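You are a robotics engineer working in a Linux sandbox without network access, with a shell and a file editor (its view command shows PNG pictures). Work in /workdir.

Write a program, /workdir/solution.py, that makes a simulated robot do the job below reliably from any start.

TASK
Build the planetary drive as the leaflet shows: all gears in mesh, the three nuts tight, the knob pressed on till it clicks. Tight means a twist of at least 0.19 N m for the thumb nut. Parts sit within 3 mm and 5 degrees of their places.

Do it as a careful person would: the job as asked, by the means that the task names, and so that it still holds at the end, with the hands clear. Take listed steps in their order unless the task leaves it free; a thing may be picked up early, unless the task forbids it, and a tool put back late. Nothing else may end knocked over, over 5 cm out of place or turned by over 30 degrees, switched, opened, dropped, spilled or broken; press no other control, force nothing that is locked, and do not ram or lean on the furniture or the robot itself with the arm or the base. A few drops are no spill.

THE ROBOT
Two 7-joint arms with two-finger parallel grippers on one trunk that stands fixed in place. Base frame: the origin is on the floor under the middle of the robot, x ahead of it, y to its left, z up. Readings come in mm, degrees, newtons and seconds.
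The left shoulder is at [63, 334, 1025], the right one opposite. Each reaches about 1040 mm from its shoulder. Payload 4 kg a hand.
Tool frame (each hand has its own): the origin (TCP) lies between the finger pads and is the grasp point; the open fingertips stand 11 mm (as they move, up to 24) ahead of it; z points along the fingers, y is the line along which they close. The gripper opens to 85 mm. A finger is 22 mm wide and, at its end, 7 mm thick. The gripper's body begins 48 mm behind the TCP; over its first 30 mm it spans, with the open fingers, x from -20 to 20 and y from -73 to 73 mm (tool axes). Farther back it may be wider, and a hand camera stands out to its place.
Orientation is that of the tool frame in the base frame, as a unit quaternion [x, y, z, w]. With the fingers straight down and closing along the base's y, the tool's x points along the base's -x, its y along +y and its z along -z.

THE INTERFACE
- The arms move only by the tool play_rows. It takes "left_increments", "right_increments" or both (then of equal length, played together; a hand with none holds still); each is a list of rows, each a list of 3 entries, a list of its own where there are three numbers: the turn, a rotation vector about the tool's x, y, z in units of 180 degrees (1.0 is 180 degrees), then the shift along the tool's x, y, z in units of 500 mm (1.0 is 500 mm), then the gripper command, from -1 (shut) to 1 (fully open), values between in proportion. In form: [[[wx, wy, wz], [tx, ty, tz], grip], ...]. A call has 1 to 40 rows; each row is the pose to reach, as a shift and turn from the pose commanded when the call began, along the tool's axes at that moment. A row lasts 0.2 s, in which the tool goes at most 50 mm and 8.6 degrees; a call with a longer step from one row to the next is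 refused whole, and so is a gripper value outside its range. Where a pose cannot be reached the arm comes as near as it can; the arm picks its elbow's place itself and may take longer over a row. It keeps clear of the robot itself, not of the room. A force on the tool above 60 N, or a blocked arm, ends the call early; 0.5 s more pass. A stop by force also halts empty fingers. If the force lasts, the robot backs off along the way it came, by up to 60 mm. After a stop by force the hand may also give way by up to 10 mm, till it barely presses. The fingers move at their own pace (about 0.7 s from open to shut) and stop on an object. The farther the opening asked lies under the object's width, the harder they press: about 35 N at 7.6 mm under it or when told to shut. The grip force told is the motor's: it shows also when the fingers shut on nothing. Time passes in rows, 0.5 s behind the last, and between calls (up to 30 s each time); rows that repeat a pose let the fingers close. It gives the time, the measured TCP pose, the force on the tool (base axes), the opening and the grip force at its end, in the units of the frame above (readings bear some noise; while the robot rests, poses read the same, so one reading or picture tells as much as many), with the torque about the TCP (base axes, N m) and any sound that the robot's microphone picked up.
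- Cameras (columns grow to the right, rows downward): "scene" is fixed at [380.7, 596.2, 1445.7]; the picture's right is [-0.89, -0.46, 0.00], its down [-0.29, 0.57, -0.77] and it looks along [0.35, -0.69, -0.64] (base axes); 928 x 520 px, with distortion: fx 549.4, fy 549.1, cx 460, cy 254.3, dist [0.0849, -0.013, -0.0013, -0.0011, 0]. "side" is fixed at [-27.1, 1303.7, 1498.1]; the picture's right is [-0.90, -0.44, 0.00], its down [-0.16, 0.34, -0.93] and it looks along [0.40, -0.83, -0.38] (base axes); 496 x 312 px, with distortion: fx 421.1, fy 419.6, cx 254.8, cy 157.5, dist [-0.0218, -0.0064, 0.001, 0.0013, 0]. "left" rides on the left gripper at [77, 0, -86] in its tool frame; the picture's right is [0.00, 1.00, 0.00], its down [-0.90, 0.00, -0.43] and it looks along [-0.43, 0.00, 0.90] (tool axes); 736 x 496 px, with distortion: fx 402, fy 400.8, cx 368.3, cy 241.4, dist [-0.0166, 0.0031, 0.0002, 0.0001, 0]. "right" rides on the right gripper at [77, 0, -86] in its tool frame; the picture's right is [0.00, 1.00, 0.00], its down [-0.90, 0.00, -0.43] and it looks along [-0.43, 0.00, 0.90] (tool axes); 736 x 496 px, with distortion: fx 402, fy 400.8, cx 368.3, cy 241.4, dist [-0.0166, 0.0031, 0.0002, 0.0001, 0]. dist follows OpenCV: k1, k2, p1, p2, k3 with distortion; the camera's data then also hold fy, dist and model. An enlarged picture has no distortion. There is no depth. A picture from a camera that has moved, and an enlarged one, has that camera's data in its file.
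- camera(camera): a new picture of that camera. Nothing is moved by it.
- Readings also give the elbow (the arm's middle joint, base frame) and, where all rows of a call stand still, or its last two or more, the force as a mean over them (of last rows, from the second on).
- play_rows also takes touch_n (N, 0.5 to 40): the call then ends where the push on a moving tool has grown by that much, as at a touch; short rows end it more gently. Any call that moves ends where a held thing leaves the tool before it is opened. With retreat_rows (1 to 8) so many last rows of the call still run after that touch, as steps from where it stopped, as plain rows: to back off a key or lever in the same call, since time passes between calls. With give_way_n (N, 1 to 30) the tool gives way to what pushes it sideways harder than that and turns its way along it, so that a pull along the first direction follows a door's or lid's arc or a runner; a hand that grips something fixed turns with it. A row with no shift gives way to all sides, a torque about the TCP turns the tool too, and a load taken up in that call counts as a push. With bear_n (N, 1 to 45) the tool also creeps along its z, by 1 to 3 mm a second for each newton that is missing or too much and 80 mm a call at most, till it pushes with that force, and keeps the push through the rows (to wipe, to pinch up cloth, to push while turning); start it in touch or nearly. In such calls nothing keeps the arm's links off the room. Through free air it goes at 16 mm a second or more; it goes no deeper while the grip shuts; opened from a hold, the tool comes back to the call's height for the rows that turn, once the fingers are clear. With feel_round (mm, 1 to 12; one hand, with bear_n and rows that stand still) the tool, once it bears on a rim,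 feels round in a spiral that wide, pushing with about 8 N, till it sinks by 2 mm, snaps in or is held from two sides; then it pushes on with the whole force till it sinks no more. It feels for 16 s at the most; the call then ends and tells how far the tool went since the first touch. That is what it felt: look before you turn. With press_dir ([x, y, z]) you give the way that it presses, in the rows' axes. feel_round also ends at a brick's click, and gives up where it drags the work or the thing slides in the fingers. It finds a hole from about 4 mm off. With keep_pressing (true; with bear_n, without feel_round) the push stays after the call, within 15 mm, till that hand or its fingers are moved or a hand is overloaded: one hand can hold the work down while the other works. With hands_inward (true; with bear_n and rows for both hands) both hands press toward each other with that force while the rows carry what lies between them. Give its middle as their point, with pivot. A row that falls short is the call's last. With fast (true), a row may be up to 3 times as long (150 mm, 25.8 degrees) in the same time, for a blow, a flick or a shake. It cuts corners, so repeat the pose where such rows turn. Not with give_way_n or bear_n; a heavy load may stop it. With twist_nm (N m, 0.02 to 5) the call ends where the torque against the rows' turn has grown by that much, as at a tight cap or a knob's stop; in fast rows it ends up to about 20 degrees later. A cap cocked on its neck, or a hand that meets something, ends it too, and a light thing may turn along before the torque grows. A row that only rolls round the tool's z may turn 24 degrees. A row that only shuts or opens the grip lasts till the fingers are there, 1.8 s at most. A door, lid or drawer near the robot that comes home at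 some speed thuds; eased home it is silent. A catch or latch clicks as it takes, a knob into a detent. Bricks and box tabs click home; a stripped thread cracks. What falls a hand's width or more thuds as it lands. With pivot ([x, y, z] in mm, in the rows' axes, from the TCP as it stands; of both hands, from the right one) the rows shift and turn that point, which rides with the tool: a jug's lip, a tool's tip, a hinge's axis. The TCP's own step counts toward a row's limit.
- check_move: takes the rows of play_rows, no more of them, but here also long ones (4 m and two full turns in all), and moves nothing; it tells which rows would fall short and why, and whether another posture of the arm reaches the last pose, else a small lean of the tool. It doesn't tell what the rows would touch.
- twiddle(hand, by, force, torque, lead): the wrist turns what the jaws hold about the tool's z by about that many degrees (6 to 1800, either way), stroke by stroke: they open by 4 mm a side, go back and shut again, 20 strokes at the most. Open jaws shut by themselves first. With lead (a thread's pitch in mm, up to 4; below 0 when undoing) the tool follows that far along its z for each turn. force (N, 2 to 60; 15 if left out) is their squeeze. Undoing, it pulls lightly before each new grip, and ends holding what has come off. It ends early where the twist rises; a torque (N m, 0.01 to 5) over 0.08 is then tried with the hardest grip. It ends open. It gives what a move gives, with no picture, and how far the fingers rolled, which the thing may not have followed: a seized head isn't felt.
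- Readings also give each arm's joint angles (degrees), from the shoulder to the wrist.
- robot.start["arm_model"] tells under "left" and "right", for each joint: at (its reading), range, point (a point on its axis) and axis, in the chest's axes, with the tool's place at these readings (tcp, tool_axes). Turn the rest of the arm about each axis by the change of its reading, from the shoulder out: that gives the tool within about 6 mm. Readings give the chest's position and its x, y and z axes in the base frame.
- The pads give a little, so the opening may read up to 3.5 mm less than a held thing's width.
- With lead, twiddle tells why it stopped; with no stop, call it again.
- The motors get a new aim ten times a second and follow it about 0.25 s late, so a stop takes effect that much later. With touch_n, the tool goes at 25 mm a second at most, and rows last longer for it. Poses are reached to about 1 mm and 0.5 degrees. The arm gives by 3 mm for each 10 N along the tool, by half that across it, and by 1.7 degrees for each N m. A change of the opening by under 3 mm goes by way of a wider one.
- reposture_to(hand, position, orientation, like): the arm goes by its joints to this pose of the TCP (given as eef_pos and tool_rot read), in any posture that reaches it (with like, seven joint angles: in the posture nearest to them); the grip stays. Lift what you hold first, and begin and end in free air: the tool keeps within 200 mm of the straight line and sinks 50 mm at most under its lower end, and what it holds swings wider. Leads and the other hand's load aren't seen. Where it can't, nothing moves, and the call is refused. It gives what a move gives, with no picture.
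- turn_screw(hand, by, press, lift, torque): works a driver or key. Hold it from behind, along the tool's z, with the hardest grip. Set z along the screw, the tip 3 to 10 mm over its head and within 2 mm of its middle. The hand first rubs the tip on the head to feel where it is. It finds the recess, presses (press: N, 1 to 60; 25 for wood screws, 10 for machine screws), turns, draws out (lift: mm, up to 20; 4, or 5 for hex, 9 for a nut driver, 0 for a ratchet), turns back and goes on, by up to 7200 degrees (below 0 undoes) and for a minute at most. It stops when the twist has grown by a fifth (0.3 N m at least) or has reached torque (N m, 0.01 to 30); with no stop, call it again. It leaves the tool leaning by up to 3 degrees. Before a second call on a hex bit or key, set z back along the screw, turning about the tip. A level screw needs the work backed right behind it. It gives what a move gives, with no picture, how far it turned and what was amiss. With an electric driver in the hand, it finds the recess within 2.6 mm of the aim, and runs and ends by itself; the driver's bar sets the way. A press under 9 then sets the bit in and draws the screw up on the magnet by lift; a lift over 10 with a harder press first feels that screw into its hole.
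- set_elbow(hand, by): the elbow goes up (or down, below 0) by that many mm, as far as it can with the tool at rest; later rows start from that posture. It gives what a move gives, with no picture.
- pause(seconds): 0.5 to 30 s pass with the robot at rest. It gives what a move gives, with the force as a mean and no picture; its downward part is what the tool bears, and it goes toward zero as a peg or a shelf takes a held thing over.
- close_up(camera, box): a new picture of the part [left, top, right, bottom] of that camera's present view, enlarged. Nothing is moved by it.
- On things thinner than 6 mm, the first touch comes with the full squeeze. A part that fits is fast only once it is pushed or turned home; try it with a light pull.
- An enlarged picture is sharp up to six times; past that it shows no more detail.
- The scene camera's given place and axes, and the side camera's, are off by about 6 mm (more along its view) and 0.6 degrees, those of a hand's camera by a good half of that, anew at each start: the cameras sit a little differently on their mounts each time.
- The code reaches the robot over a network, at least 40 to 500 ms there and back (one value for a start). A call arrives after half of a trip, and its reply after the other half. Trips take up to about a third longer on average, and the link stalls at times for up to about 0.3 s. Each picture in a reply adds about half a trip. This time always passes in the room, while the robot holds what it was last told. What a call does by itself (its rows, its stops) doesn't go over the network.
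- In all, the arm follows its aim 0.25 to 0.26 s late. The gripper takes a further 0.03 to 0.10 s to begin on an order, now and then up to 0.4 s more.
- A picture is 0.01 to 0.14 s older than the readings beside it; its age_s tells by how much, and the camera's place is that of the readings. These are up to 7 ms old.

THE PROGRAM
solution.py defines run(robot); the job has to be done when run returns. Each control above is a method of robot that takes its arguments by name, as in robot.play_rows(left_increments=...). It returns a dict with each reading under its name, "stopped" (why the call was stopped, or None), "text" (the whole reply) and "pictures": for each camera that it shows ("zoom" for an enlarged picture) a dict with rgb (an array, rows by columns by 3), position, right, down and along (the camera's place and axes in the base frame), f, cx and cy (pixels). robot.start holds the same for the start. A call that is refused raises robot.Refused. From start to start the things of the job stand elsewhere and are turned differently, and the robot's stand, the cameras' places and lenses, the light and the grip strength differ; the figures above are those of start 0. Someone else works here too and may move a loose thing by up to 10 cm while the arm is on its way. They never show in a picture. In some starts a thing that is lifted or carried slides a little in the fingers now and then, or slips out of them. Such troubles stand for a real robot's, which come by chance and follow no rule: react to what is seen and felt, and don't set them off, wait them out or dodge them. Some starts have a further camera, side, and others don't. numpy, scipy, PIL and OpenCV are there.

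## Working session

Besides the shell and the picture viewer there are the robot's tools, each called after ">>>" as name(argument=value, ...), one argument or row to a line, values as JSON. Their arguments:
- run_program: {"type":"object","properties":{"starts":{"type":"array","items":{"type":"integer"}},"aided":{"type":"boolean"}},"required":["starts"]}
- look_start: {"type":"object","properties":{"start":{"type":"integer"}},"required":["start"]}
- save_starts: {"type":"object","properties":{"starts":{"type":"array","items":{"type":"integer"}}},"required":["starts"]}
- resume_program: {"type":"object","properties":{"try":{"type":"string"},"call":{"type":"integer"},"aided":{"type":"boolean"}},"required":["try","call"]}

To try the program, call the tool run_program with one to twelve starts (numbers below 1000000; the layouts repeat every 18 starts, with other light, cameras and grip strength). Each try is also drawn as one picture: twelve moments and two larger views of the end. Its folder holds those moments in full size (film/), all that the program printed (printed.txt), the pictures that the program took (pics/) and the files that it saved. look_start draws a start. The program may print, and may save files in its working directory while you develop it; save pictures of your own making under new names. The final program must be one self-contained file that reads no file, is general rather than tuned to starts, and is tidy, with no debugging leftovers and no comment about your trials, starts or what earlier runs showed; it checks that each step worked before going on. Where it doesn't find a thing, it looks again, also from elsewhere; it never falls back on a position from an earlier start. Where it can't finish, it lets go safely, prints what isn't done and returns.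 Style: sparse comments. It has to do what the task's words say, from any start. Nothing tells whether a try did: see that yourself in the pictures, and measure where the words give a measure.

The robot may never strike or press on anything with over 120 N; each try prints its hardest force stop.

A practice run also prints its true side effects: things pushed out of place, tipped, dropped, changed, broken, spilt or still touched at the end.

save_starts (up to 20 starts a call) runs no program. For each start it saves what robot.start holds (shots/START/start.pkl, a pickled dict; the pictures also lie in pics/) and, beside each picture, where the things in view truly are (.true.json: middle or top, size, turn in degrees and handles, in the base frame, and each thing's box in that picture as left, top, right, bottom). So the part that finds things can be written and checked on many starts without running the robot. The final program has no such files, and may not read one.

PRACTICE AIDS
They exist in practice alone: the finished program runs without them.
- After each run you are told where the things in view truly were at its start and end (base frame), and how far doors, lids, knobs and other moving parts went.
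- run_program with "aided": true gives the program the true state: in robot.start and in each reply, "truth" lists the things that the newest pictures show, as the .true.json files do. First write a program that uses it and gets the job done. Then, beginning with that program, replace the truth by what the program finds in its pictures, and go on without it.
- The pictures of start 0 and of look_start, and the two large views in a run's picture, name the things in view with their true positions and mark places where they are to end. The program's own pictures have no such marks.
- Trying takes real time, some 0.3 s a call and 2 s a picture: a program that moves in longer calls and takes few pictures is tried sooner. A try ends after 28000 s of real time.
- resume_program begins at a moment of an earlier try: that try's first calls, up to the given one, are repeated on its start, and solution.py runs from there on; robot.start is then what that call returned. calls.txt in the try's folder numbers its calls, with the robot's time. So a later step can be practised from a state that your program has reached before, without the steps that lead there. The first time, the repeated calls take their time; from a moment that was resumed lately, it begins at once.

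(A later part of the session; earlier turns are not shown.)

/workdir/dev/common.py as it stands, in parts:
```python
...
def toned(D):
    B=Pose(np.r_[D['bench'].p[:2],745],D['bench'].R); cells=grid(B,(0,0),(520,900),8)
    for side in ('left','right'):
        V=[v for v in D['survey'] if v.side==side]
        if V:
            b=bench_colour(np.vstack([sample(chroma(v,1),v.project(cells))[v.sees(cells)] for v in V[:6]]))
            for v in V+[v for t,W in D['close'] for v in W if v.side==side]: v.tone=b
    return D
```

View /workdir/tmp/a.png

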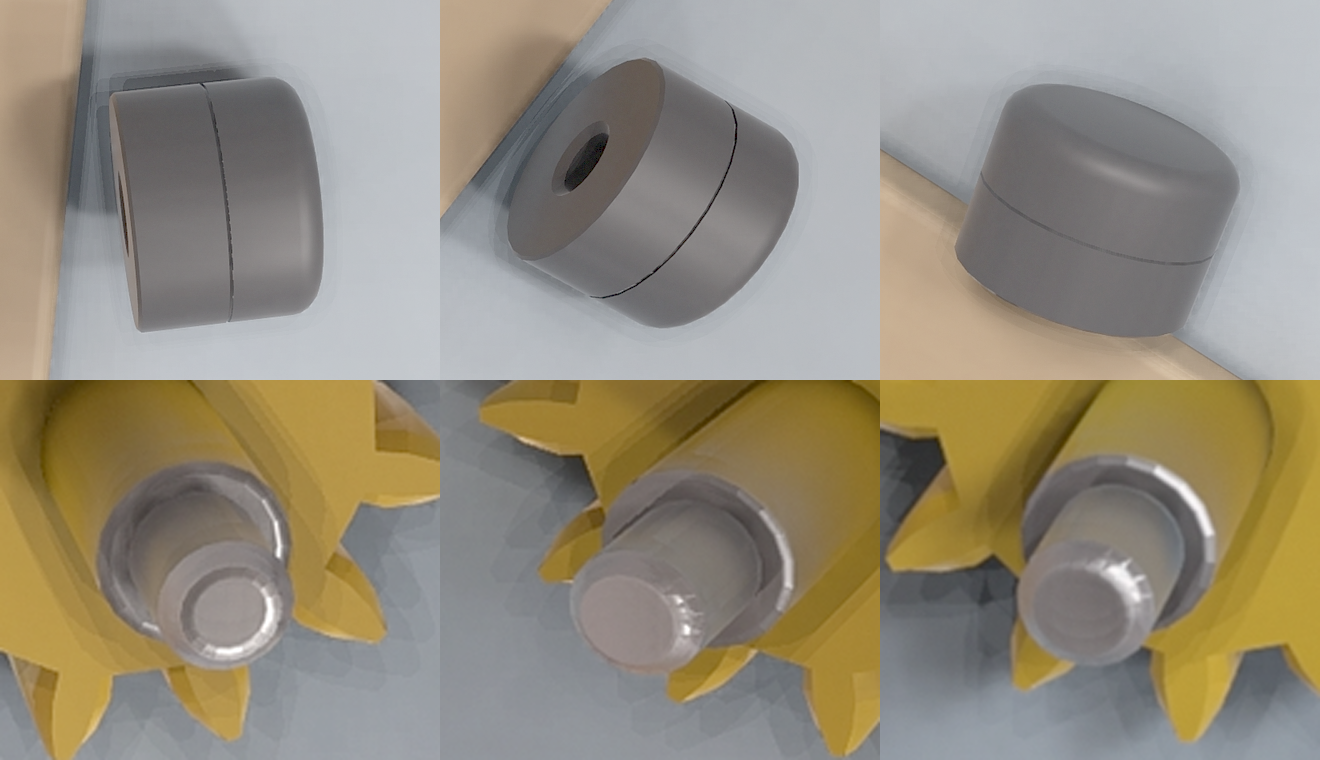

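```bash
cd /workdir && sed -i 's/chroma(v,1)/v.chroma()/' dev/common.py && rm tmp/a.png && python3 dev/an12.py 0 1 2 3 4 5 6 7 8
```

```text
005 bench [ 519.32 -528.63  740.89] 0.1 524.0 base [ 0.55  0.46 15.89] -0.1 [5.26 0.84 1.86]
   board [1.01 1.7 ] [220. 260.]   board [ 0.55 -0.25] [221.52 262.35]
   bad [('thumb nut', 'thumb nut', 3)] extra [('brass bush', [256.0, 218.0]), ('hand knob', [344.0, 908.0]), ('hand knob', [378.0, 898.0]), ('hand knob', [312.0, 588.0]), ('thumb nut', [462.0, 878.0]), ('thumb nut', [482.0, 898.0]), ('thumb nut', [470.0, 918.0]), ('thumb nut', [402.0, 880.0]), ('thumb nut', [434.0, 878.0]), ('thumb nut', [492.0, 876.0]), ('thumb nut', [494.0, 918.0]), ('thumb nut', [452.0, 900.0]), ('thumb nut', [330.0, 884.0]), ('thumb nut', [356.0, 880.0]), ('thumb nut', [446.0, 924.0]), ('thumb nut', [380.0, 872.0]), ('thumb nut', [330.0, 490.0]), ('thumb nut', [330.0, 514.0]), ('thumb nut', [330.0, 466.0]), ('thumb nut', [330.0, 548.0]), ('thumb nut', [324.0, 922.0]), ('thumb nut', [328.0, 610.0]), ('thumb nut', [328.0, 280.0]), ('thumb nut', [330.0, 572.0]), ('thumb nut', [326.0, 372.0]), ('thumb nut', [328.0, 442.0]), ('thumb nut', [328.0, 304.0]), ('thumb nut', [426.0, 900.0]), ('thumb nut', [326.0, 348.0]), ('thumb nut', [328.0, 222.0]), ('thumb nut', [506.0, 896.0]), ('thumb nut', [4.0, 1000.0]), ('thumb nut', [4.0, 830.0]), ('thumb nut', [4.0, 968.0]), ('thumb nut', [326.0, 406.0]), ('thumb nut', [4.0, 854.0]), ('thumb nut', [520.0, 644.0]), ('thumb nut', [326.0, 256.0]), ('thumb nut', [4.0, 806.0]), ('thumb nut', [4.0, 510.0]), ('thumb nut', [310.0, 560.0]), ('thumb nut', [4.0, 534.0]), ('thumb nut', [360.0, 904.0]), ('thumb nut', [318.0, 326.0]), ('thumb nut', [2.0, 782.0])] 2
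012_start0 bench [ 516.1  -527.34  741.27] -0.1 524.0000000000001 base [-1.14 -0.16 16.27] -0.5 [5.07 0.79 1.55]
   board [0.1  2.06] [222.43 259.29]   board [-1.02  0.01] [220.96 261.37]
   bad [('hand knob', 'hand knob', 3)] extra [('sun gear', [342.0, 946.0]), ('hand knob', [342.0, 978.0]), ('hand knob', [342.0, 908.0]), ('thumb nut', [330.0, 880.0]), ('thumb nut', [334.0, 1006.0]), ('thumb nut', [320.0, 920.0]), ('thumb nut', [322.0, 986.0]), ('thumb nut', [354.0, 1018.0]), ('thumb nut', [314.0, 1018.0]), ('thumb nut', [352.0, 872.0]), ('thumb nut', [312.0, 898.0])] 2
012_start2 bench [ 519.41 -478.34  740.31] 0.1 524.0 base [-0.13  0.59 15.31] 0.3 [4.93 0.74 2.38]
   board [-0.16 -0.69] [220.93 262.97]   board [-0.89  1.99] [220. 260.]
   bad [] extra [('sun gear', [348.0, 948.0]), ('hand knob', [344.0, 570.0]), ('hand knob', [342.0, 908.0]), ('hand knob', [348.0, 546.0]), ('hand knob', [350.0, 982.0]), ('hand knob', [358.0, 1018.0]), ('hand knob', [492.0, 592.0]), ('hand knob', [474.0, 526.0]), ('hand knob', [356.0, 592.0]), ('thumb nut', [436.0, 574.0]), ('thumb nut', [338.0, 276.0]), ('thumb nut', [342.0, 302.0]), ('thumb nut', [342.0, 442.0]), ('thumb nut', [344.0, 626.0]), ('thumb nut', [356.0, 462.0]), ('thumb nut', [364.0, 272.0]), ('thumb nut', [368.0, 348.0]), ('thumb nut', [370.0, 438.0]), ('thumb nut', [374.0, 628.0]), ('thumb nut', [414.0, 596.0]), ('thumb nut', [418.0, 644.0]), ('thumb nut', [438.0, 598.0]), ('thumb nut', [438.0, 630.0]), ('thumb nut', [446.0, 548.0]), ('thumb nut', [462.0, 584.0]), ('thumb nut', [462.0, 620.0]), ('thumb nut', [336.0, 880.0]), ('thumb nut', [342.0, 484.0]), ('thumb nut', [350.0, 654.0]), ('thumb nut', [502.0, 622.0]), ('thumb nut', [330.0, 1012.0]), ('thumb nut', [390.0, 658.0]), ('thumb nut', [442.0, 524.0]), ('thumb nut',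 [486.0, 654.0]), ('thumb nut', [378.0, 470.0]), ('thumb nut', [442.0, 654.0]), ('thumb nut', [510.0, 548.0]), ('thumb nut', [336.0, 418.0]), ('thumb nut', [464.0, 644.0]), ('thumb nut', [366.0, 298.0]), ('thumb nut', [336.0, 508.0]), ('thumb nut', [398.0, 626.0]), ('thumb nut', [334.0, 394.0]), ('thumb nut', [366.0, 490.0]), ('thumb nut', [334.0, 324.0]), ('thumb nut', [364.0, 414.0]), ('thumb nut', [332.0, 606.0]), ('thumb nut', [378.0, 370.0]), ('thumb nut', [330.0, 462.0]), ('thumb nut', [350.0, 364.0]), ('thumb nut', [386.0, 516.0]), ('thumb nut', [508.0, 646.0]), ('thumb nut', [358.0, 516.0]), ('thumb nut', [392.0, 588.0]), ('thumb nut', [378.0, 326.0]), ('thumb nut', [422.0, 554.0]), ('thumb nut', [388.0, 558.0]), ('thumb nut', [380.0, 254.0]), ('thumb nut', [378.0, 394.0]), ('thumb nut', [326.0, 976.0]), ('thumb nut', [348.0, 254.0]), ('thumb nut', [418.0, 524.0]), ('thumb nut', [466.0, 560.0]), ('thumb nut', [328.0, 530.0]), ('thumb nut', [328.0, 646.0]), ('thumb nut', [466.0, 668.0]), ('thumb nut', [492.0, 564.0]), ('thumb nut', [414.0, 668.0]), ('thumb nut', [398.0, 536.0]), ('thumb nut', [322.0, 924.0]), ('thumb nut', [374.0, 536.0]), ('thumb nut', [386.0, 280.0]), ('thumb nut', [332.0, 348.0]), ('thumb nut', [374.0, 604.0]), ('thumb nut', [368.0, 670.0]), ('thumb nut', [504.0, 670.0]), ('thumb nut', [326.0, 372.0]), ('thumb nut', [512.0, 524.0]), ('thumb nut', [482.0, 608.0]), ('thumb nut', [320.0, 898.0]), ('thumb nut', [514.0, 572.0]), ('thumb nut', [514.0, 602.0]), ('thumb nut', [328.0, 582.0]), ('thumb nut', [326.0, 554.0]), ('thumb nut', [488.0, 540.0]), ('thumb nut', [332.0, 670.0]), ('thumb nut', [324.0, 256.0]), ('thumb nut', [320.0, 952.0]), ('thumb nut', [388.0, 416.0]), ('thumb nut', [390.0, 450.0]), ('thumb nut', [372.0, 576.0]), ('thumb nut', [390.0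, 492.0]), ('thumb nut', [320.0, 294.0]), ('thumb nut', [390.0, 306.0]), ('thumb nut', [350.0, 1000.0]), ('thumb nut', [392.0, 346.0]), ('thumb nut', [318.0, 488.0]), ('thumb nut', [318.0, 442.0]), ('thumb nut', [12.0, 4.0]), ('thumb nut', [314.0, 872.0]), ('thumb nut', [4.0, 1016.0]), ('thumb nut', [436.0, 678.0]), ('thumb nut', [464.0, 532.0]), ('thumb nut', [400.0, 238.0])] 2
012_start4 bench [706.   101.14 741.16] 45.1 522.0 base [ 0.47  0.47 16.16] -0.3 [3.3  0.62 1.87]
   board [0.78 2.01] [220. 260.]
   bad [('planet gear', 'planet gear', 3)] extra [('brass bush', [354.0, 958.0]), ('brass bush', [344.0, 944.0]), ('brass bush', [356.0, 972.0]), ('hand knob', [344.0, 534.0]), ('hand knob', [346.0, 902.0]), ('hand knob', [352.0, 926.0]), ('hand knob', [338.0, 972.0]), ('hand knob', [340.0, 510.0]), ('hand knob', [414.0, 906.0]), ('thumb nut', [432.0, 590.0]), ('thumb nut', [438.0, 620.0]), ('thumb nut', [438.0, 876.0]), ('thumb nut', [334.0, 1010.0]), ('thumb nut', [338.0, 590.0]), ('thumb nut', [338.0, 616.0]), ('thumb nut', [386.0, 624.0]), ('thumb nut', [414.0, 616.0]), ('thumb nut', [446.0, 544.0]), ('thumb nut', [454.0, 902.0]), ('thumb nut', [468.0, 876.0]), ('thumb nut', [482.0, 896.0]), ('thumb nut', [360.0, 624.0]), ('thumb nut', [394.0, 874.0]), ('thumb nut', [470.0, 534.0]), ('thumb nut', [328.0, 880.0]), ('thumb nut', [392.0, 518.0]), ('thumb nut', [418.0, 522.0]), ('thumb nut', [452.0, 518.0]), ('thumb nut', [498.0, 608.0]), ('thumb nut', [442.0, 568.0]), ('thumb nut', [400.0, 578.0]), ('thumb nut', [356.0, 876.0]), ('thumb nut', [492.0, 874.0]), ('thumb nut', [336.0, 566.0]), ('thumb nut', [378.0, 600.0]), ('thumb nut', [406.0, 542.0]), ('thumb nut', [460.0, 628.0]), ('thumb nut', [510.0, 516.0]), ('thumb nut', [418.0, 562.0]), ('thumb nut', [360.0, 582.0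]), ('thumb nut', [510.0, 546.0]), ('thumb nut', [374.0, 902.0]), ('thumb nut', [486.0, 516.0]), ('thumb nut', [380.0, 566.0]), ('thumb nut', [324.0, 920.0]), ('thumb nut', [504.0, 584.0]), ('thumb nut', [454.0, 602.0]), ('thumb nut', [464.0, 560.0]), ('thumb nut', [324.0, 944.0]), ('thumb nut', [416.0, 884.0]), ('thumb nut', [486.0, 552.0]), ('thumb nut', [486.0, 628.0]), ('thumb nut', [382.0, 540.0]), ('thumb nut', [358.0, 558.0]), ('thumb nut', [322.0, 990.0]), ('thumb nut', [482.0, 576.0]), ('thumb nut', [352.0, 994.0]), ('thumb nut', [510.0, 628.0]), ('thumb nut', [356.0, 1018.0]), ('thumb nut', [406.0, 638.0]), ('thumb nut', [368.0, 516.0]), ('thumb nut', [432.0, 910.0]), ('thumb nut', [472.0, 918.0]), ('thumb nut', [398.0, 900.0]), ('thumb nut', [316.0, 966.0]), ('thumb nut', [430.0, 642.0]), ('thumb nut', [328.0, 544.0]), ('thumb nut', [342.0, 640.0]), ('thumb nut', [418.0, 860.0]), ('thumb nut', [374.0, 644.0]), ('thumb nut', [430.0, 502.0]), ('thumb nut', [312.0, 1018.0]), ('thumb nut', [312.0, 898.0]), ('thumb nut', [374.0, 860.0]), ('thumb nut', [522.0, 566.0]), ('thumb nut', [522.0, 608.0])] 2
012_start5 bench [ 517.08 -527.61  741.39] -0.1 526.0000000000001 base [ 0.28 -0.37 16.39] 0.1 [4.65 0.81 1.54]
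   board [1.38 2.06] [220. 260.]   board [ 1.26 -1.88] [218. 260.]
   bad [('sun gear', 'sun gear', 4)] extra [('sun gear', [350.0, 940.0]), ('hand knob', [342.0, 974.0]), ('hand knob', [342.0, 904.0]), ('hand knob', [362.0, 1018.0]), ('hand knob', [360.0, 992.0]), ('hand knob', [366.0, 968.0]), ('thumb nut', [328.0, 998.0]), ('thumb nut', [328.0, 880.0]), ('thumb nut', [340.0, 1018.0]), ('thumb nut', [322.0, 920.0]), ('thumb nut', [322.0, 960.0]), ('thumb nut', [352.0, 878.0]), ('thumb nut', [316.0, 1018.0]), ('thumb nut', [312.0, 898.0]), ('thumb nut', [4.0, 1008.0]), ('thumb nut', [4.0, 946.0]), ('thumb nut', [4.0, 970.0]), ('thumb nut', [2.0, 896.0]), ('thumb nut', [4.0, 920.0]), ('thumb nut', [322.0, 266.0])] 2
012_start8 bench [ 516.58 -528.1   741.01] -0.1 526.0000000000001 base [-0.03  0.49 16.01] -0.0 [4.73 0.74 1.52]
   board [ 0.3  -0.88] [220.46 262.64]   board [ 0.72 -0.03] [220.91 262.57]
   bad [] extra [('sun gear', [352.0, 944.0]), ('hand knob', [348.0, 908.0]), ('hand knob', [344.0, 976.0]), ('hand knob', [364.0, 1018.0]), ('hand knob', [364.0, 992.0]), ('thumb nut', [328.0, 1008.0]), ('thumb nut', [330.0, 880.0]), ('thumb nut', [324.0, 922.0]), ('thumb nut', [322.0, 962.0]), ('thumb nut', [320.0, 986.0]), ('thumb nut', [354.0, 878.0]), ('thumb nut', [316.0, 900.0]), ('thumb nut', [350.0, 1016.0]), ('thumb nut', [346.0, 992.0]), ('thumb nut', [182.0, 1018.0])] 2
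012_start9 bench [ 520.04 -628.18  741.53] 0.1 524.0 base [ 0.2   0.38 16.53] -0.4 [4.86 0.82 1.69]
   board [0.74 1.14] [218. 258.]   board [ 0.88 -0.85] [220. 258.]
   bad [('hand knob', 'hand knob', 4)] extra [('sun gear', [350.0, 934.0]), ('brass bush', [308.0, 278.0]), ('hand knob', [350.0, 968.0]), ('hand knob', [348.0, 898.0]), ('hand knob', [376.0, 910.0]), ('hand knob', [358.0, 1018.0]), ('hand knob', [400.0, 906.0]), ('thumb nut', [438.0, 878.0]), ('thumb nut', [476.0, 880.0]), ('thumb nut', [326.0, 982.0]), ('thumb nut', [328.0, 1006.0]), ('thumb nut', [470.0, 904.0]), ('thumb nut', [494.0, 896.0]), ('thumb nut', [410.0, 878.0]), ('thumb nut', [328.0, 878.0]), ('thumb nut', [442.0, 906.0]), ('thumb nut', [386.0, 876.0]), ('thumb nut', [324.0, 958.0]), ('thumb nut', [324.0, 910.0]), ('thumb nut', [348.0, 994.0]), ('thumb nut', [362.0, 876.0]), ('thumb nut', [498.0, 872.0]), ('thumb nut', [322.0, 934.0]), ('thumb nut', [418.0, 900.0]), ('thumb nut', [458.0, 864.0]), ('thumb nut', [494.0, 920.0]), ('thumb nut', [374.0, 896.0]), ('thumb nut', [516.0, 888.0])] 2
012_start10 bench [738.37  -8.09 741.14] 44.9 526.0000000000001 base [ 0.    0.44 16.14] -0.2 [3.07 0.55 1.29]
   board [-0.    0.51] [220.13 258.76]
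   bad [('sun gear', 'sun gear', 4)] extra [('sun gear', [342.0, 958.0]), ('brass bush', [374.0, 922.0]), ('brass bush', [388.0, 922.0]), ('brass bush', [402.0, 922.0]), ('hand knob', [342.0, 922.0]), ('hand knob', [346.0, 898.0]), ('hand knob', [398.0, 896.0]), ('hand knob', [338.0, 990.0]), ('hand knob', [348.0, 1018.0]), ('thumb nut', [474.0, 878.0]), ('thumb nut', [442.0, 876.0]), ('thumb nut', [474.0, 902.0]), ('thumb nut', [496.0, 910.0]), ('thumb nut', [496.0, 886.0]), ('thumb nut', [450.0, 898.0]), ('thumb nut', [418.0, 876.0]), ('thumb nut', [328.0, 878.0]), ('thumb nut', [324.0, 1016.0]), ('thumb nut', [432.0, 914.0]), ('thumb nut', [394.0, 872.0]), ('thumb nut', [322.0, 902.0]), ('thumb nut', [458.0, 920.0]), ('thumb nut', [370.0, 874.0]), ('thumb nut', [494.0, 862.0]), ('thumb nut', [322.0, 930.0]), ('thumb nut', [516.0, 898.0]), ('thumb nut', [348.0, 866.0]), ('thumb nut', [370.0, 904.0]), ('thumb nut', [516.0, 872.0]), ('thumb nut', [516.0, 922.0]), ('thumb nut', [320.0, 984.0]), ('thumb nut', [278.0, 594.0]), ('thumb nut', [462.0, 858.0]), ('thumb nut', [8.0, 10.0])] 2
012_start11 bench [ 518.29 -578.43  741.23] -0.1 524.0000000000001 base [ 0.11  0.47 16.23] -0.2 [4.94 0.79 2.38]
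   board [ 1.29 -0.41] [220.92 260.11]   board [1.18 2.03] [221.1  261.48]
   bad [] extra [('brass bush', [344.0, 944.0]), ('brass bush', [348.0, 958.0]), ('hand knob', [500.0, 472.0]), ('hand knob', [492.0, 448.0]), ('hand knob', [354.0, 524.0]), ('hand knob', [340.0, 908.0]), ('hand knob', [340.0, 976.0]), ('hand knob', [512.0, 548.0]), ('hand knob', [518.0, 252.0]), ('hand knob', [358.0, 500.0]), ('hand knob', [520.0, 226.0]), ('hand knob', [362.0, 548.0]), ('hand knob', [516.0, 202.0]), ('hand knob', [178.0, 1018.0]), ('thumb nut', [346.0, 268.0]), ('thumb nut', [366.0, 248.0]), ('thumb nut', [466.0, 548.0]), ('thumb nut', [468.0, 592.0]), ('thumb nut', [468.0, 616.0]), ('thumb nut', [482.0, 566.0]), ('thumb nut', [344.0, 230.0]), ('thumb nut', [348.0, 590.0]), ('thumb nut', [360.0, 610.0]), ('thumb nut', [376.0, 590.0]), ('thumb nut', [378.0, 228.0]), ('thumb nut', [386.0, 614.0]), ('thumb nut', [402.0, 216.0]), ('thumb nut', [414.0, 578.0]), ('thumb nut', [416.0, 618.0]), ('thumb nut', [434.0, 596.0]), ('thumb nut', [462.0, 504.0]), ('thumb nut', [466.0, 480.0]), ('thumb nut', [474.0, 526.0]), ('thumb nut', [490.0, 608.0]), ('thumb nut', [504.0, 508.0]), ('thumb nut', [512.0, 590.0]), ('thumb nut', [482.0, 230.0]), ('thumb nut', [484.0, 496.0]), ('thumb nut', [330.0, 1002.0]), ('thumb nut', [410.0, 238.0]), ('thumb nut', [426.0, 216.0]), ('thumb nut', [442.0, 618.0]), ('thumb nut', [512.0, 428.0]), ('thumb nut', [450.0, 528.0]), ('thumb nut', [442.0, 550.0]), ('thumb nut', [512.0, 616.0]), ('thumb nut', [326.0, 884.0]), ('thumb nut', [344.0, 472.0]), ('thumb nut', [358.0, 318.0]), ('thumb nut', [448.0, 576.0]), ('thumb nut', [344.0, 358.0]), ('thumb nut', [392.0, 570.0]), ('thumb nut', [386.0, 260.0]), ('thumb nut', [402.0, 520.0]), ('thumb nut', [342.0, 566.0]),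 ('thumb nut', [418.0, 550.0]), ('thumb nut', [322.0, 956.0]), ('thumb nut', [374.0, 300.0]), ('thumb nut', [450.0, 216.0]), ('thumb nut', [368.0, 276.0]), ('thumb nut', [360.0, 212.0]), ('thumb nut', [322.0, 932.0]), ('thumb nut', [430.0, 510.0]), ('thumb nut', [338.0, 290.0]), ('thumb nut', [338.0, 618.0]), ('thumb nut', [498.0, 532.0]), ('thumb nut', [340.0, 334.0]), ('thumb nut', [394.0, 546.0]), ('thumb nut', [368.0, 568.0]), ('thumb nut', [516.0, 452.0]), ('thumb nut', [516.0, 488.0]), ('thumb nut', [348.0, 1018.0]), ('thumb nut', [490.0, 208.0]), ('thumb nut', [336.0, 380.0]), ('thumb nut', [392.0, 284.0]), ('thumb nut', [336.0, 542.0]), ('thumb nut', [506.0, 566.0]), ('thumb nut', [318.0, 982.0]), ('thumb nut', [336.0, 494.0]), ('thumb nut', [390.0, 500.0]), ('thumb nut', [502.0, 242.0]), ('thumb nut', [382.0, 204.0]), ('thumb nut', [366.0, 480.0]), ('thumb nut', [478.0, 460.0]), ('thumb nut', [410.0, 262.0]), ('thumb nut', [320.0, 908.0]), ('thumb nut', [522.0, 524.0]), ('thumb nut', [330.0, 250.0]), ('thumb nut', [336.0, 518.0]), ('thumb nut', [362.0, 342.0]), ('thumb nut', [348.0, 876.0]), ('thumb nut', [494.0, 632.0]), ('thumb nut', [336.0, 208.0]), ('thumb nut', [330.0, 312.0]), ('thumb nut', [468.0, 200.0]), ('thumb nut', [370.0, 632.0]), ('thumb nut', [520.0, 406.0]), ('thumb nut', [378.0, 526.0]), ('thumb nut', [442.0, 490.0]), ('thumb nut', [312.0, 1018.0]), ('thumb nut', [398.0, 634.0]), ('thumb nut', [414.0, 196.0])] 2
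```

```bash
cd /workdir && ls -la . src dev && wc -l src/*.py && cat src/a_geometry.py src/b_shapes.py
```

```text
.:
total 88
drwxr-xr-x  9 agent agent  4096 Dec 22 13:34 .
drwxr-xr-x 22 root  root   4096 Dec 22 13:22 ..
drwxr-xr-x  2 agent agent  4096 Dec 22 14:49 dev
drwxr-xr-x  2 agent agent  4096 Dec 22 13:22 pics
drwxr-xr-x 20 agent agent  4096 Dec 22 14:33 runs
drwxr-xr-x 20 agent agent  4096 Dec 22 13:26 shots
-rw-r--r--  1 agent agent 49658 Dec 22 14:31 solution.py
drwxr-xr-x  2 agent agent  4096 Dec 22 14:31 src
drwxr-xr-x  3 agent agent  4096 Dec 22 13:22 start0
drwxr-xr-x  2 agent agent  4096 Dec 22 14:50 tmp

dev:
total 124
drwxr-xr-x 2 agent agent 4096 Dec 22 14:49 .
drwxr-xr-x 9 agent agent 4096 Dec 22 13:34 ..
-rw-r--r-- 1 agent agent 2948 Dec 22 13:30 an1.py
-rw-r--r-- 1 agent agent  830 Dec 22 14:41 an10.py
-rw-r--r-- 1 agent agent  612 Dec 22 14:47 an11.py
-rw-r--r-- 1 agent agent 2248 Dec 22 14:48 an12.py
-rw-r--r-- 1 agent agent 1266 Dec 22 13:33 an2.py
-rw-r--r-- 1 agent agent 1145 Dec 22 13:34 an3.py
-rw-r--r-- 1 agent agent 1571 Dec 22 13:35 an4.py
-rw-r--r-- 1 agent agent  232 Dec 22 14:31 an5.py
-rw-r--r-- 1 agent agent  607 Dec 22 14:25 an6.py
-rw-r--r-- 1 agent agent 1169 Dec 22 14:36 an7.py
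-rw-r--r-- 1 agent agent  555 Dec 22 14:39 an8.py
-rw-r--r-- 1 agent agent 1323 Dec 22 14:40 an9.py
-rw-r--r-- 1 agent agent 3039 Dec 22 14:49 common.py
-rw-r--r-- 1 agent agent 1881 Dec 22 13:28 e1.py
-rw-r--r-- 1 agent agent 2052 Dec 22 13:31 e2.py
-rw-r--r-- 1 agent agent 2906 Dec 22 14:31 e3.py
-rw-r--r-- 1 agent agent  679 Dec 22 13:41 e4.py
-rw-r--r-- 1 agent agent 5209 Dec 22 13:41 e4lib.py
-rw-r--r-- 1 agent agent 1776 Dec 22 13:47 e5.py
-rw-r--r-- 1 agent agent  925 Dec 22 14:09 e6.py
-rw-r--r-- 1 agent agent 2550 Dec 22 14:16 e7.py
-rw-r--r-- 1 agent agent 1789 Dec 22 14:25 e8.py
-rw-r--r-- 1 agent agent 2751 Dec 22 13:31 kin0.py
-rw-r--r-- 1 agent agent 1057 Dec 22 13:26 layouts.py
-rw-r--r-- 1 agent agent 3110 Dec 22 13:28 lib0.py
-rw-r--r-- 1 agent agent 1448 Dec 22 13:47 model15.py
-rw-r--r-- 1 agent agent  585 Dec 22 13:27 mont.py
-rw-r--r-- 1 agent agent  204 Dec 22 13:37 truth.py

src:
total 80
drwxr-xr-x 2 agent agent  4096 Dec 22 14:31 .
drwxr-xr-x 9 agent agent  4096 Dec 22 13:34 ..
-rw-r--r-- 1 agent agent  2504 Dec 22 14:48 a_geometry.py
-rw-r--r-- 1 agent agent  5965 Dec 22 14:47 b_shapes.py
-rw-r--r-- 1 agent agent  9732 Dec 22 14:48 c_vision.py
-rw-r--r-- 1 agent agent  4738 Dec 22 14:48 d_room.py
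-rw-r--r-- 1 agent agent 16949 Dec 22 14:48 e_arm.py
-rw-r--r-- 1 agent agent 10783 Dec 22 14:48 f_survey.py
-rw-r--r-- 1 agent agent  4699 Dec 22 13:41 g_grasp.py
  104 src/a_geometry.py
  111 src/b_shapes.py
  181 src/c_vision.py
  114 src/d_room.py
  322 src/e_arm.py
  203 src/f_survey.py
   89 src/g_grasp.py
 1124 total
"""Builds the planetary drive: bushes, planets, sun, ring, cover, thumb nuts, knob."""
from dataclasses import dataclass, field, replace
from functools import cached_property
from itertools import combinations, product
from operator import itemgetter

import cv2
import numpy as np
from scipy.optimize import least_squares
from scipy.spatial.transform import Rotation

# Lengths are in mm, angles in degrees, forces in N.
X, Y, Z = np.eye(3)
second = itemgetter(1)


class Trouble(Exception):
    """A step did not go as planned."""


def norm(v):
    return np.linalg.norm(v, axis=-1)


def unit(v):
    v = np.asarray(v, float)
    return v / np.maximum(norm(v), 1e-9)[..., None]


def turn(rotvec):
    return Rotation.from_rotvec(np.asarray(rotvec, float), degrees=True).as_matrix()


def rotvec(R):
    return Rotation.from_matrix(R).as_rotvec(degrees=True)


def wrap(angle, period=360):
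    return (angle + period / 2) % period - period / 2


def heading(v):
    return np.degrees(np.arctan2(v[..., 1], v[..., 0]))


def toward(angle):
    a = np.radians(angle)
    return np.stack([np.cos(a), np.sin(a), np.zeros_like(a)], -1)


def angle_between(a, b):
    return np.degrees(np.arctan2(norm(np.cross(a, b)), np.sum(a * b, -1)))


def swing(a, b):
    """The shortest turn from direction a to direction b."""
    axis = np.cross(a, b)
    if norm(axis) < 1e-9:
        axis = np.cross(a, X if abs(a[0]) < 0.9 else Y)
    return turn(unit(axis) * angle_between(a, b))


@dataclass(frozen=True, eq=False)
class Pose:
    p: np.ndarray
    R: np.ndarray = field(default_factory=lambda: np.eye(3))

    def __matmul__(self, other):
        return Pose(self.p + self.R @ other.p, self.R @ other.R)

    def __add__(self, shift):
        return Pose(self.p + shift, self.R)

    def inv(self):
        return Pose(-self.R.T @ self.p, self.R.T)

    def world(self, points):
        return np.asarray(points) @ self.R.T + self.p

    def local(self, points):
        return (np.asarray(points) - self.p) @ self.R

    def turned(self, R, about):
        return Pose(about + R @ (self.p - about), R @ self.R)

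    def levelled(self, height=0):
        return self.turned(swing(self.axis, Z), self.at(height))

    def at(self, height):
        return self.p + height * self.axis

    @property
    def axis(self):
        return self.R[:, 2]

    @property
    def tilt(self):
        return angle_between(self.axis, Z)

    @property
    def yaw(self):
        return heading(self.levelled().R[:, 0])


# ---------------------------------------------------------------- the parts

@dataclass(frozen=True, eq=False)
class Shape:
    """A turned part; z runs up its axis from its foot."""
    name: str
    tint: str
    solids: tuple             # (bore radius, outer radius, bottom, top)
    rims: tuple               # circular edges: (radius, z, fillet)
    walls: tuple = ()         # cylinders seen in outline: (radius, bottom, top)
    teeth: int = 0            # a tooth lies on +x
    flank: tuple = ()         # (radius, half thickness) along a tooth
    trio: "Shape" = None      # repeated at the three studs
    bands: tuple = ()         # where to grip, the first one for mounting: (half width, bottom, top)
    reversible: bool = False  # either face may be up

    @property
    def radius(self):
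        return max(s[1] for s in self.solids)

    @property
    def height(self):
        return max(s[3] for s in self.solids)

    @property
    def period(self):
        return 360 / self.teeth if self.teeth else 120 if self.trio else 0


STUDS = 40.5 * toward(np.array([0., 120, 240]))
PLATE_HEIGHT, BOARD_HEIGHT = 58, 8

STUD = Shape("stud", "grey", ((0, 3, 0, 29),), ((2.75, 0, 0), (1.95, 28.7, 0)), ((2.85, 1, 27.5),))
BASE = Shape("drive base", "grey", ((0, 79, -PLATE_HEIGHT, -0.7), (0, 4, 0, 10.5)),
             ((78.9, -0.7, 0), (3.85, 0, 0), (3.85, 9.7, 0)), ((3.9, 1, 8.5),), trio=STUD)
BUSH = Shape("brass bush", "yellow", ((3.3, 7, 0, 16),),
             ((6.95, 0.3, 0), (6.95, 15.7, 0), (4, 0, 0), (4, 16, 0)), ((6.9, 1, 15),),
             bands=((7, 0, 16),), reversible=True)
PLANET = Shape("planet gear", "blue", ((7.2, 25.2, 0, 15),),
               ((7.2, 0.8, 0), (7.2, 14.2, 0), (8, 0, 0), (8, 15, 0), (18.85, 0, 0), (18.85, 15, 0)),
               teeth=15, flank=((19.3, 2.55), (21.3, 2.5), (23, 1.85), (25, 0.7)),
               bands=((25, 0, 15),), reversible=True)
SUN = Shape("sun gear", "yellow", ((0, 20.7, 0, 15), (0, 5.2, 15, 34.5), (0, 3.8, 34.5, 43)),
            ((14.4, 0, 0), (14.4, 15, 0), (5.15, 15, 0), (5.2, 34.2, 0), (3.75, 42.4, 0)),
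            ((5.2, 17, 33.5), (3.75, 35.5, 42)),
            teeth=12, flank=((14.8, 2.3), (17, 2.4), (18.5, 1.9), (20.5, 0.8)), bands=((5.2, 16, 34), (20.5, 0, 15)))
RING = Shape("ring gear", "red", ((60.3, 75.6, 0, 15),), ((75.6, 0.3, 0), (75.6, 14.7, 0)),
             teeth=42, flank=((60.6, 1.1), (66.2, 3.9)), bands=((7.6, 0, 15),), reversible=True)
EYE = Shape("eye", "dark", (), ((3.9, 4.5, 0), (6, 4.5, 0)))
COVER = Shape("gear cover", "dark", ((11, 70, 0, 4.3), (5.8, 10.8, 0, 16.5)),
              ((70, 4.3, 0), (10.85, 5, 0), (10.85, 16, 0), (5.7, 15.8, 0)), ((10.8, 5.5, 15.5),),
              trio=EYE, bands=((10.8, 4.3, 16.5),))
NUT = Shape("thumb nut", "grey", ((3.3, 7, 0, 5), (3.3, 12.2, 5, 14)),
            ((7, 0, 0), (4, 0, 0), (3.25, 0.7, 0), (12.3, 5.3, 0), (12.1, 13.9, 0), (7, 14, 0), (4, 14, 0),
             (3.35, 13.3, 0)), ((7, 0.5, 4.5), (12.3, 5.5, 13.5)), bands=((12.4, 5, 14),))
KNOB = Shape("hand knob", "dark", ((4.2, 12.8, 0, 8), (0, 12.8, 8, 17), (0, 11, 17, 20)),
             ((12.9, 0.3, 0), (4.8, 0, 0), (12.95, 9.6, 0), (9.85, 17, 3)), ((12.9, 1, 17),), bands=((12.9, 0, 17),))


def inside(shape, points, skin=0.15):
    r, z = np.hypot(points[..., 0], points[..., 1]), points[..., 2]
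    hit = np.zeros(r.shape, bool)
    for bore, outer, bottom, top in shape.solids:
        hit |= (r > bore + skin if bore else True) & (r < outer - skin) & (z > bottom + skin) & (z < top - skin)
    if shape.teeth:
        radii, halves = np.transpose(shape.flank)
        off = r * np.radians(abs(wrap(heading(points), shape.period)))
        hit &= (r < radii[0] - 0.7) | (r > radii[-1] + 0.7) | (off < np.interp(r, radii, halves) - skin)
    return hit


def outline(shape, eye):
    """Points and tangents of the edges seen from eye, all in the shape's frame."""
    points, tangents = [], []
    for r, z, fillet in shape.rims:
        out = toward(np.linspace(0, 360, int(20 + 12 * r ** 0.5), endpoint=False))
        rim = r * out + z * Z
        if fillet:
            sight = eye - rim
            normal = unit(sight[:, 2:] * out - np.sum(sight * out, 1)[:, None] * Z) * np.sign(sight[:, 2:])
            keep = normal[:, 2] > 0
            points.append((rim + fillet * normal)[keep])
            tangents.append(unit(np.cross(sight, normal))[keep])
        else:
            points.append(rim)
            tangents.append(np.cross(Z, out))
    for (r, bottom, top), side in product(shape.walls, (-1, 1)):
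        if norm(eye[:2]) > 1.2 * r:
            out = toward(heading(eye) + side * np.degrees(np.arccos(r / norm(eye[:2]))))
            heights = np.linspace(bottom, top, int(1.2 * (top - bottom) * norm(unit(eye)[:2])) + 1)
            points.append(r * out + heights[:, None] * Z)
            tangents.append(np.tile(Z, (len(heights), 1)))
    if shape.teeth:
        radii, halves = np.transpose(shape.flank)
        out = toward(np.arange(shape.teeth) * shape.period)
        across = np.cross(Z, out)
        for r, side, z in product(np.linspace(radii[0] + 0.6, radii[-1] - 0.6, 3), (-1, 1), (1.5, 13.5)):
            low, half, high = np.interp([r - 0.5, r, r + 0.5], radii, halves)
            points.append(r * out + side * half * across + z * Z)
            tangents.append(unit(out + side * (high - low) * across))
    labels = np.concatenate([np.full(len(p), i) for i, p in enumerate(points)])
    points, tangents = np.vstack(points), np.vstack(tangents)
    rays = points[:, None] + unit(eye - points)[:, None] * np.geomspace(0.5, 40, 14)[:, None]
    seen = ~inside(shape, rays).any(1)
    points, tangents, labels = points[seen], tangents[seen], labels[seen]
    for stud in STUDS if shape.trio else ():
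        p, t, l = outline(shape.trio, eye - stud)
        points, tangents, labels = np.vstack([points, p + stud]), np.vstack([tangents, t]), np.r_[labels, l + 100]
    return points, tangents, labels
```

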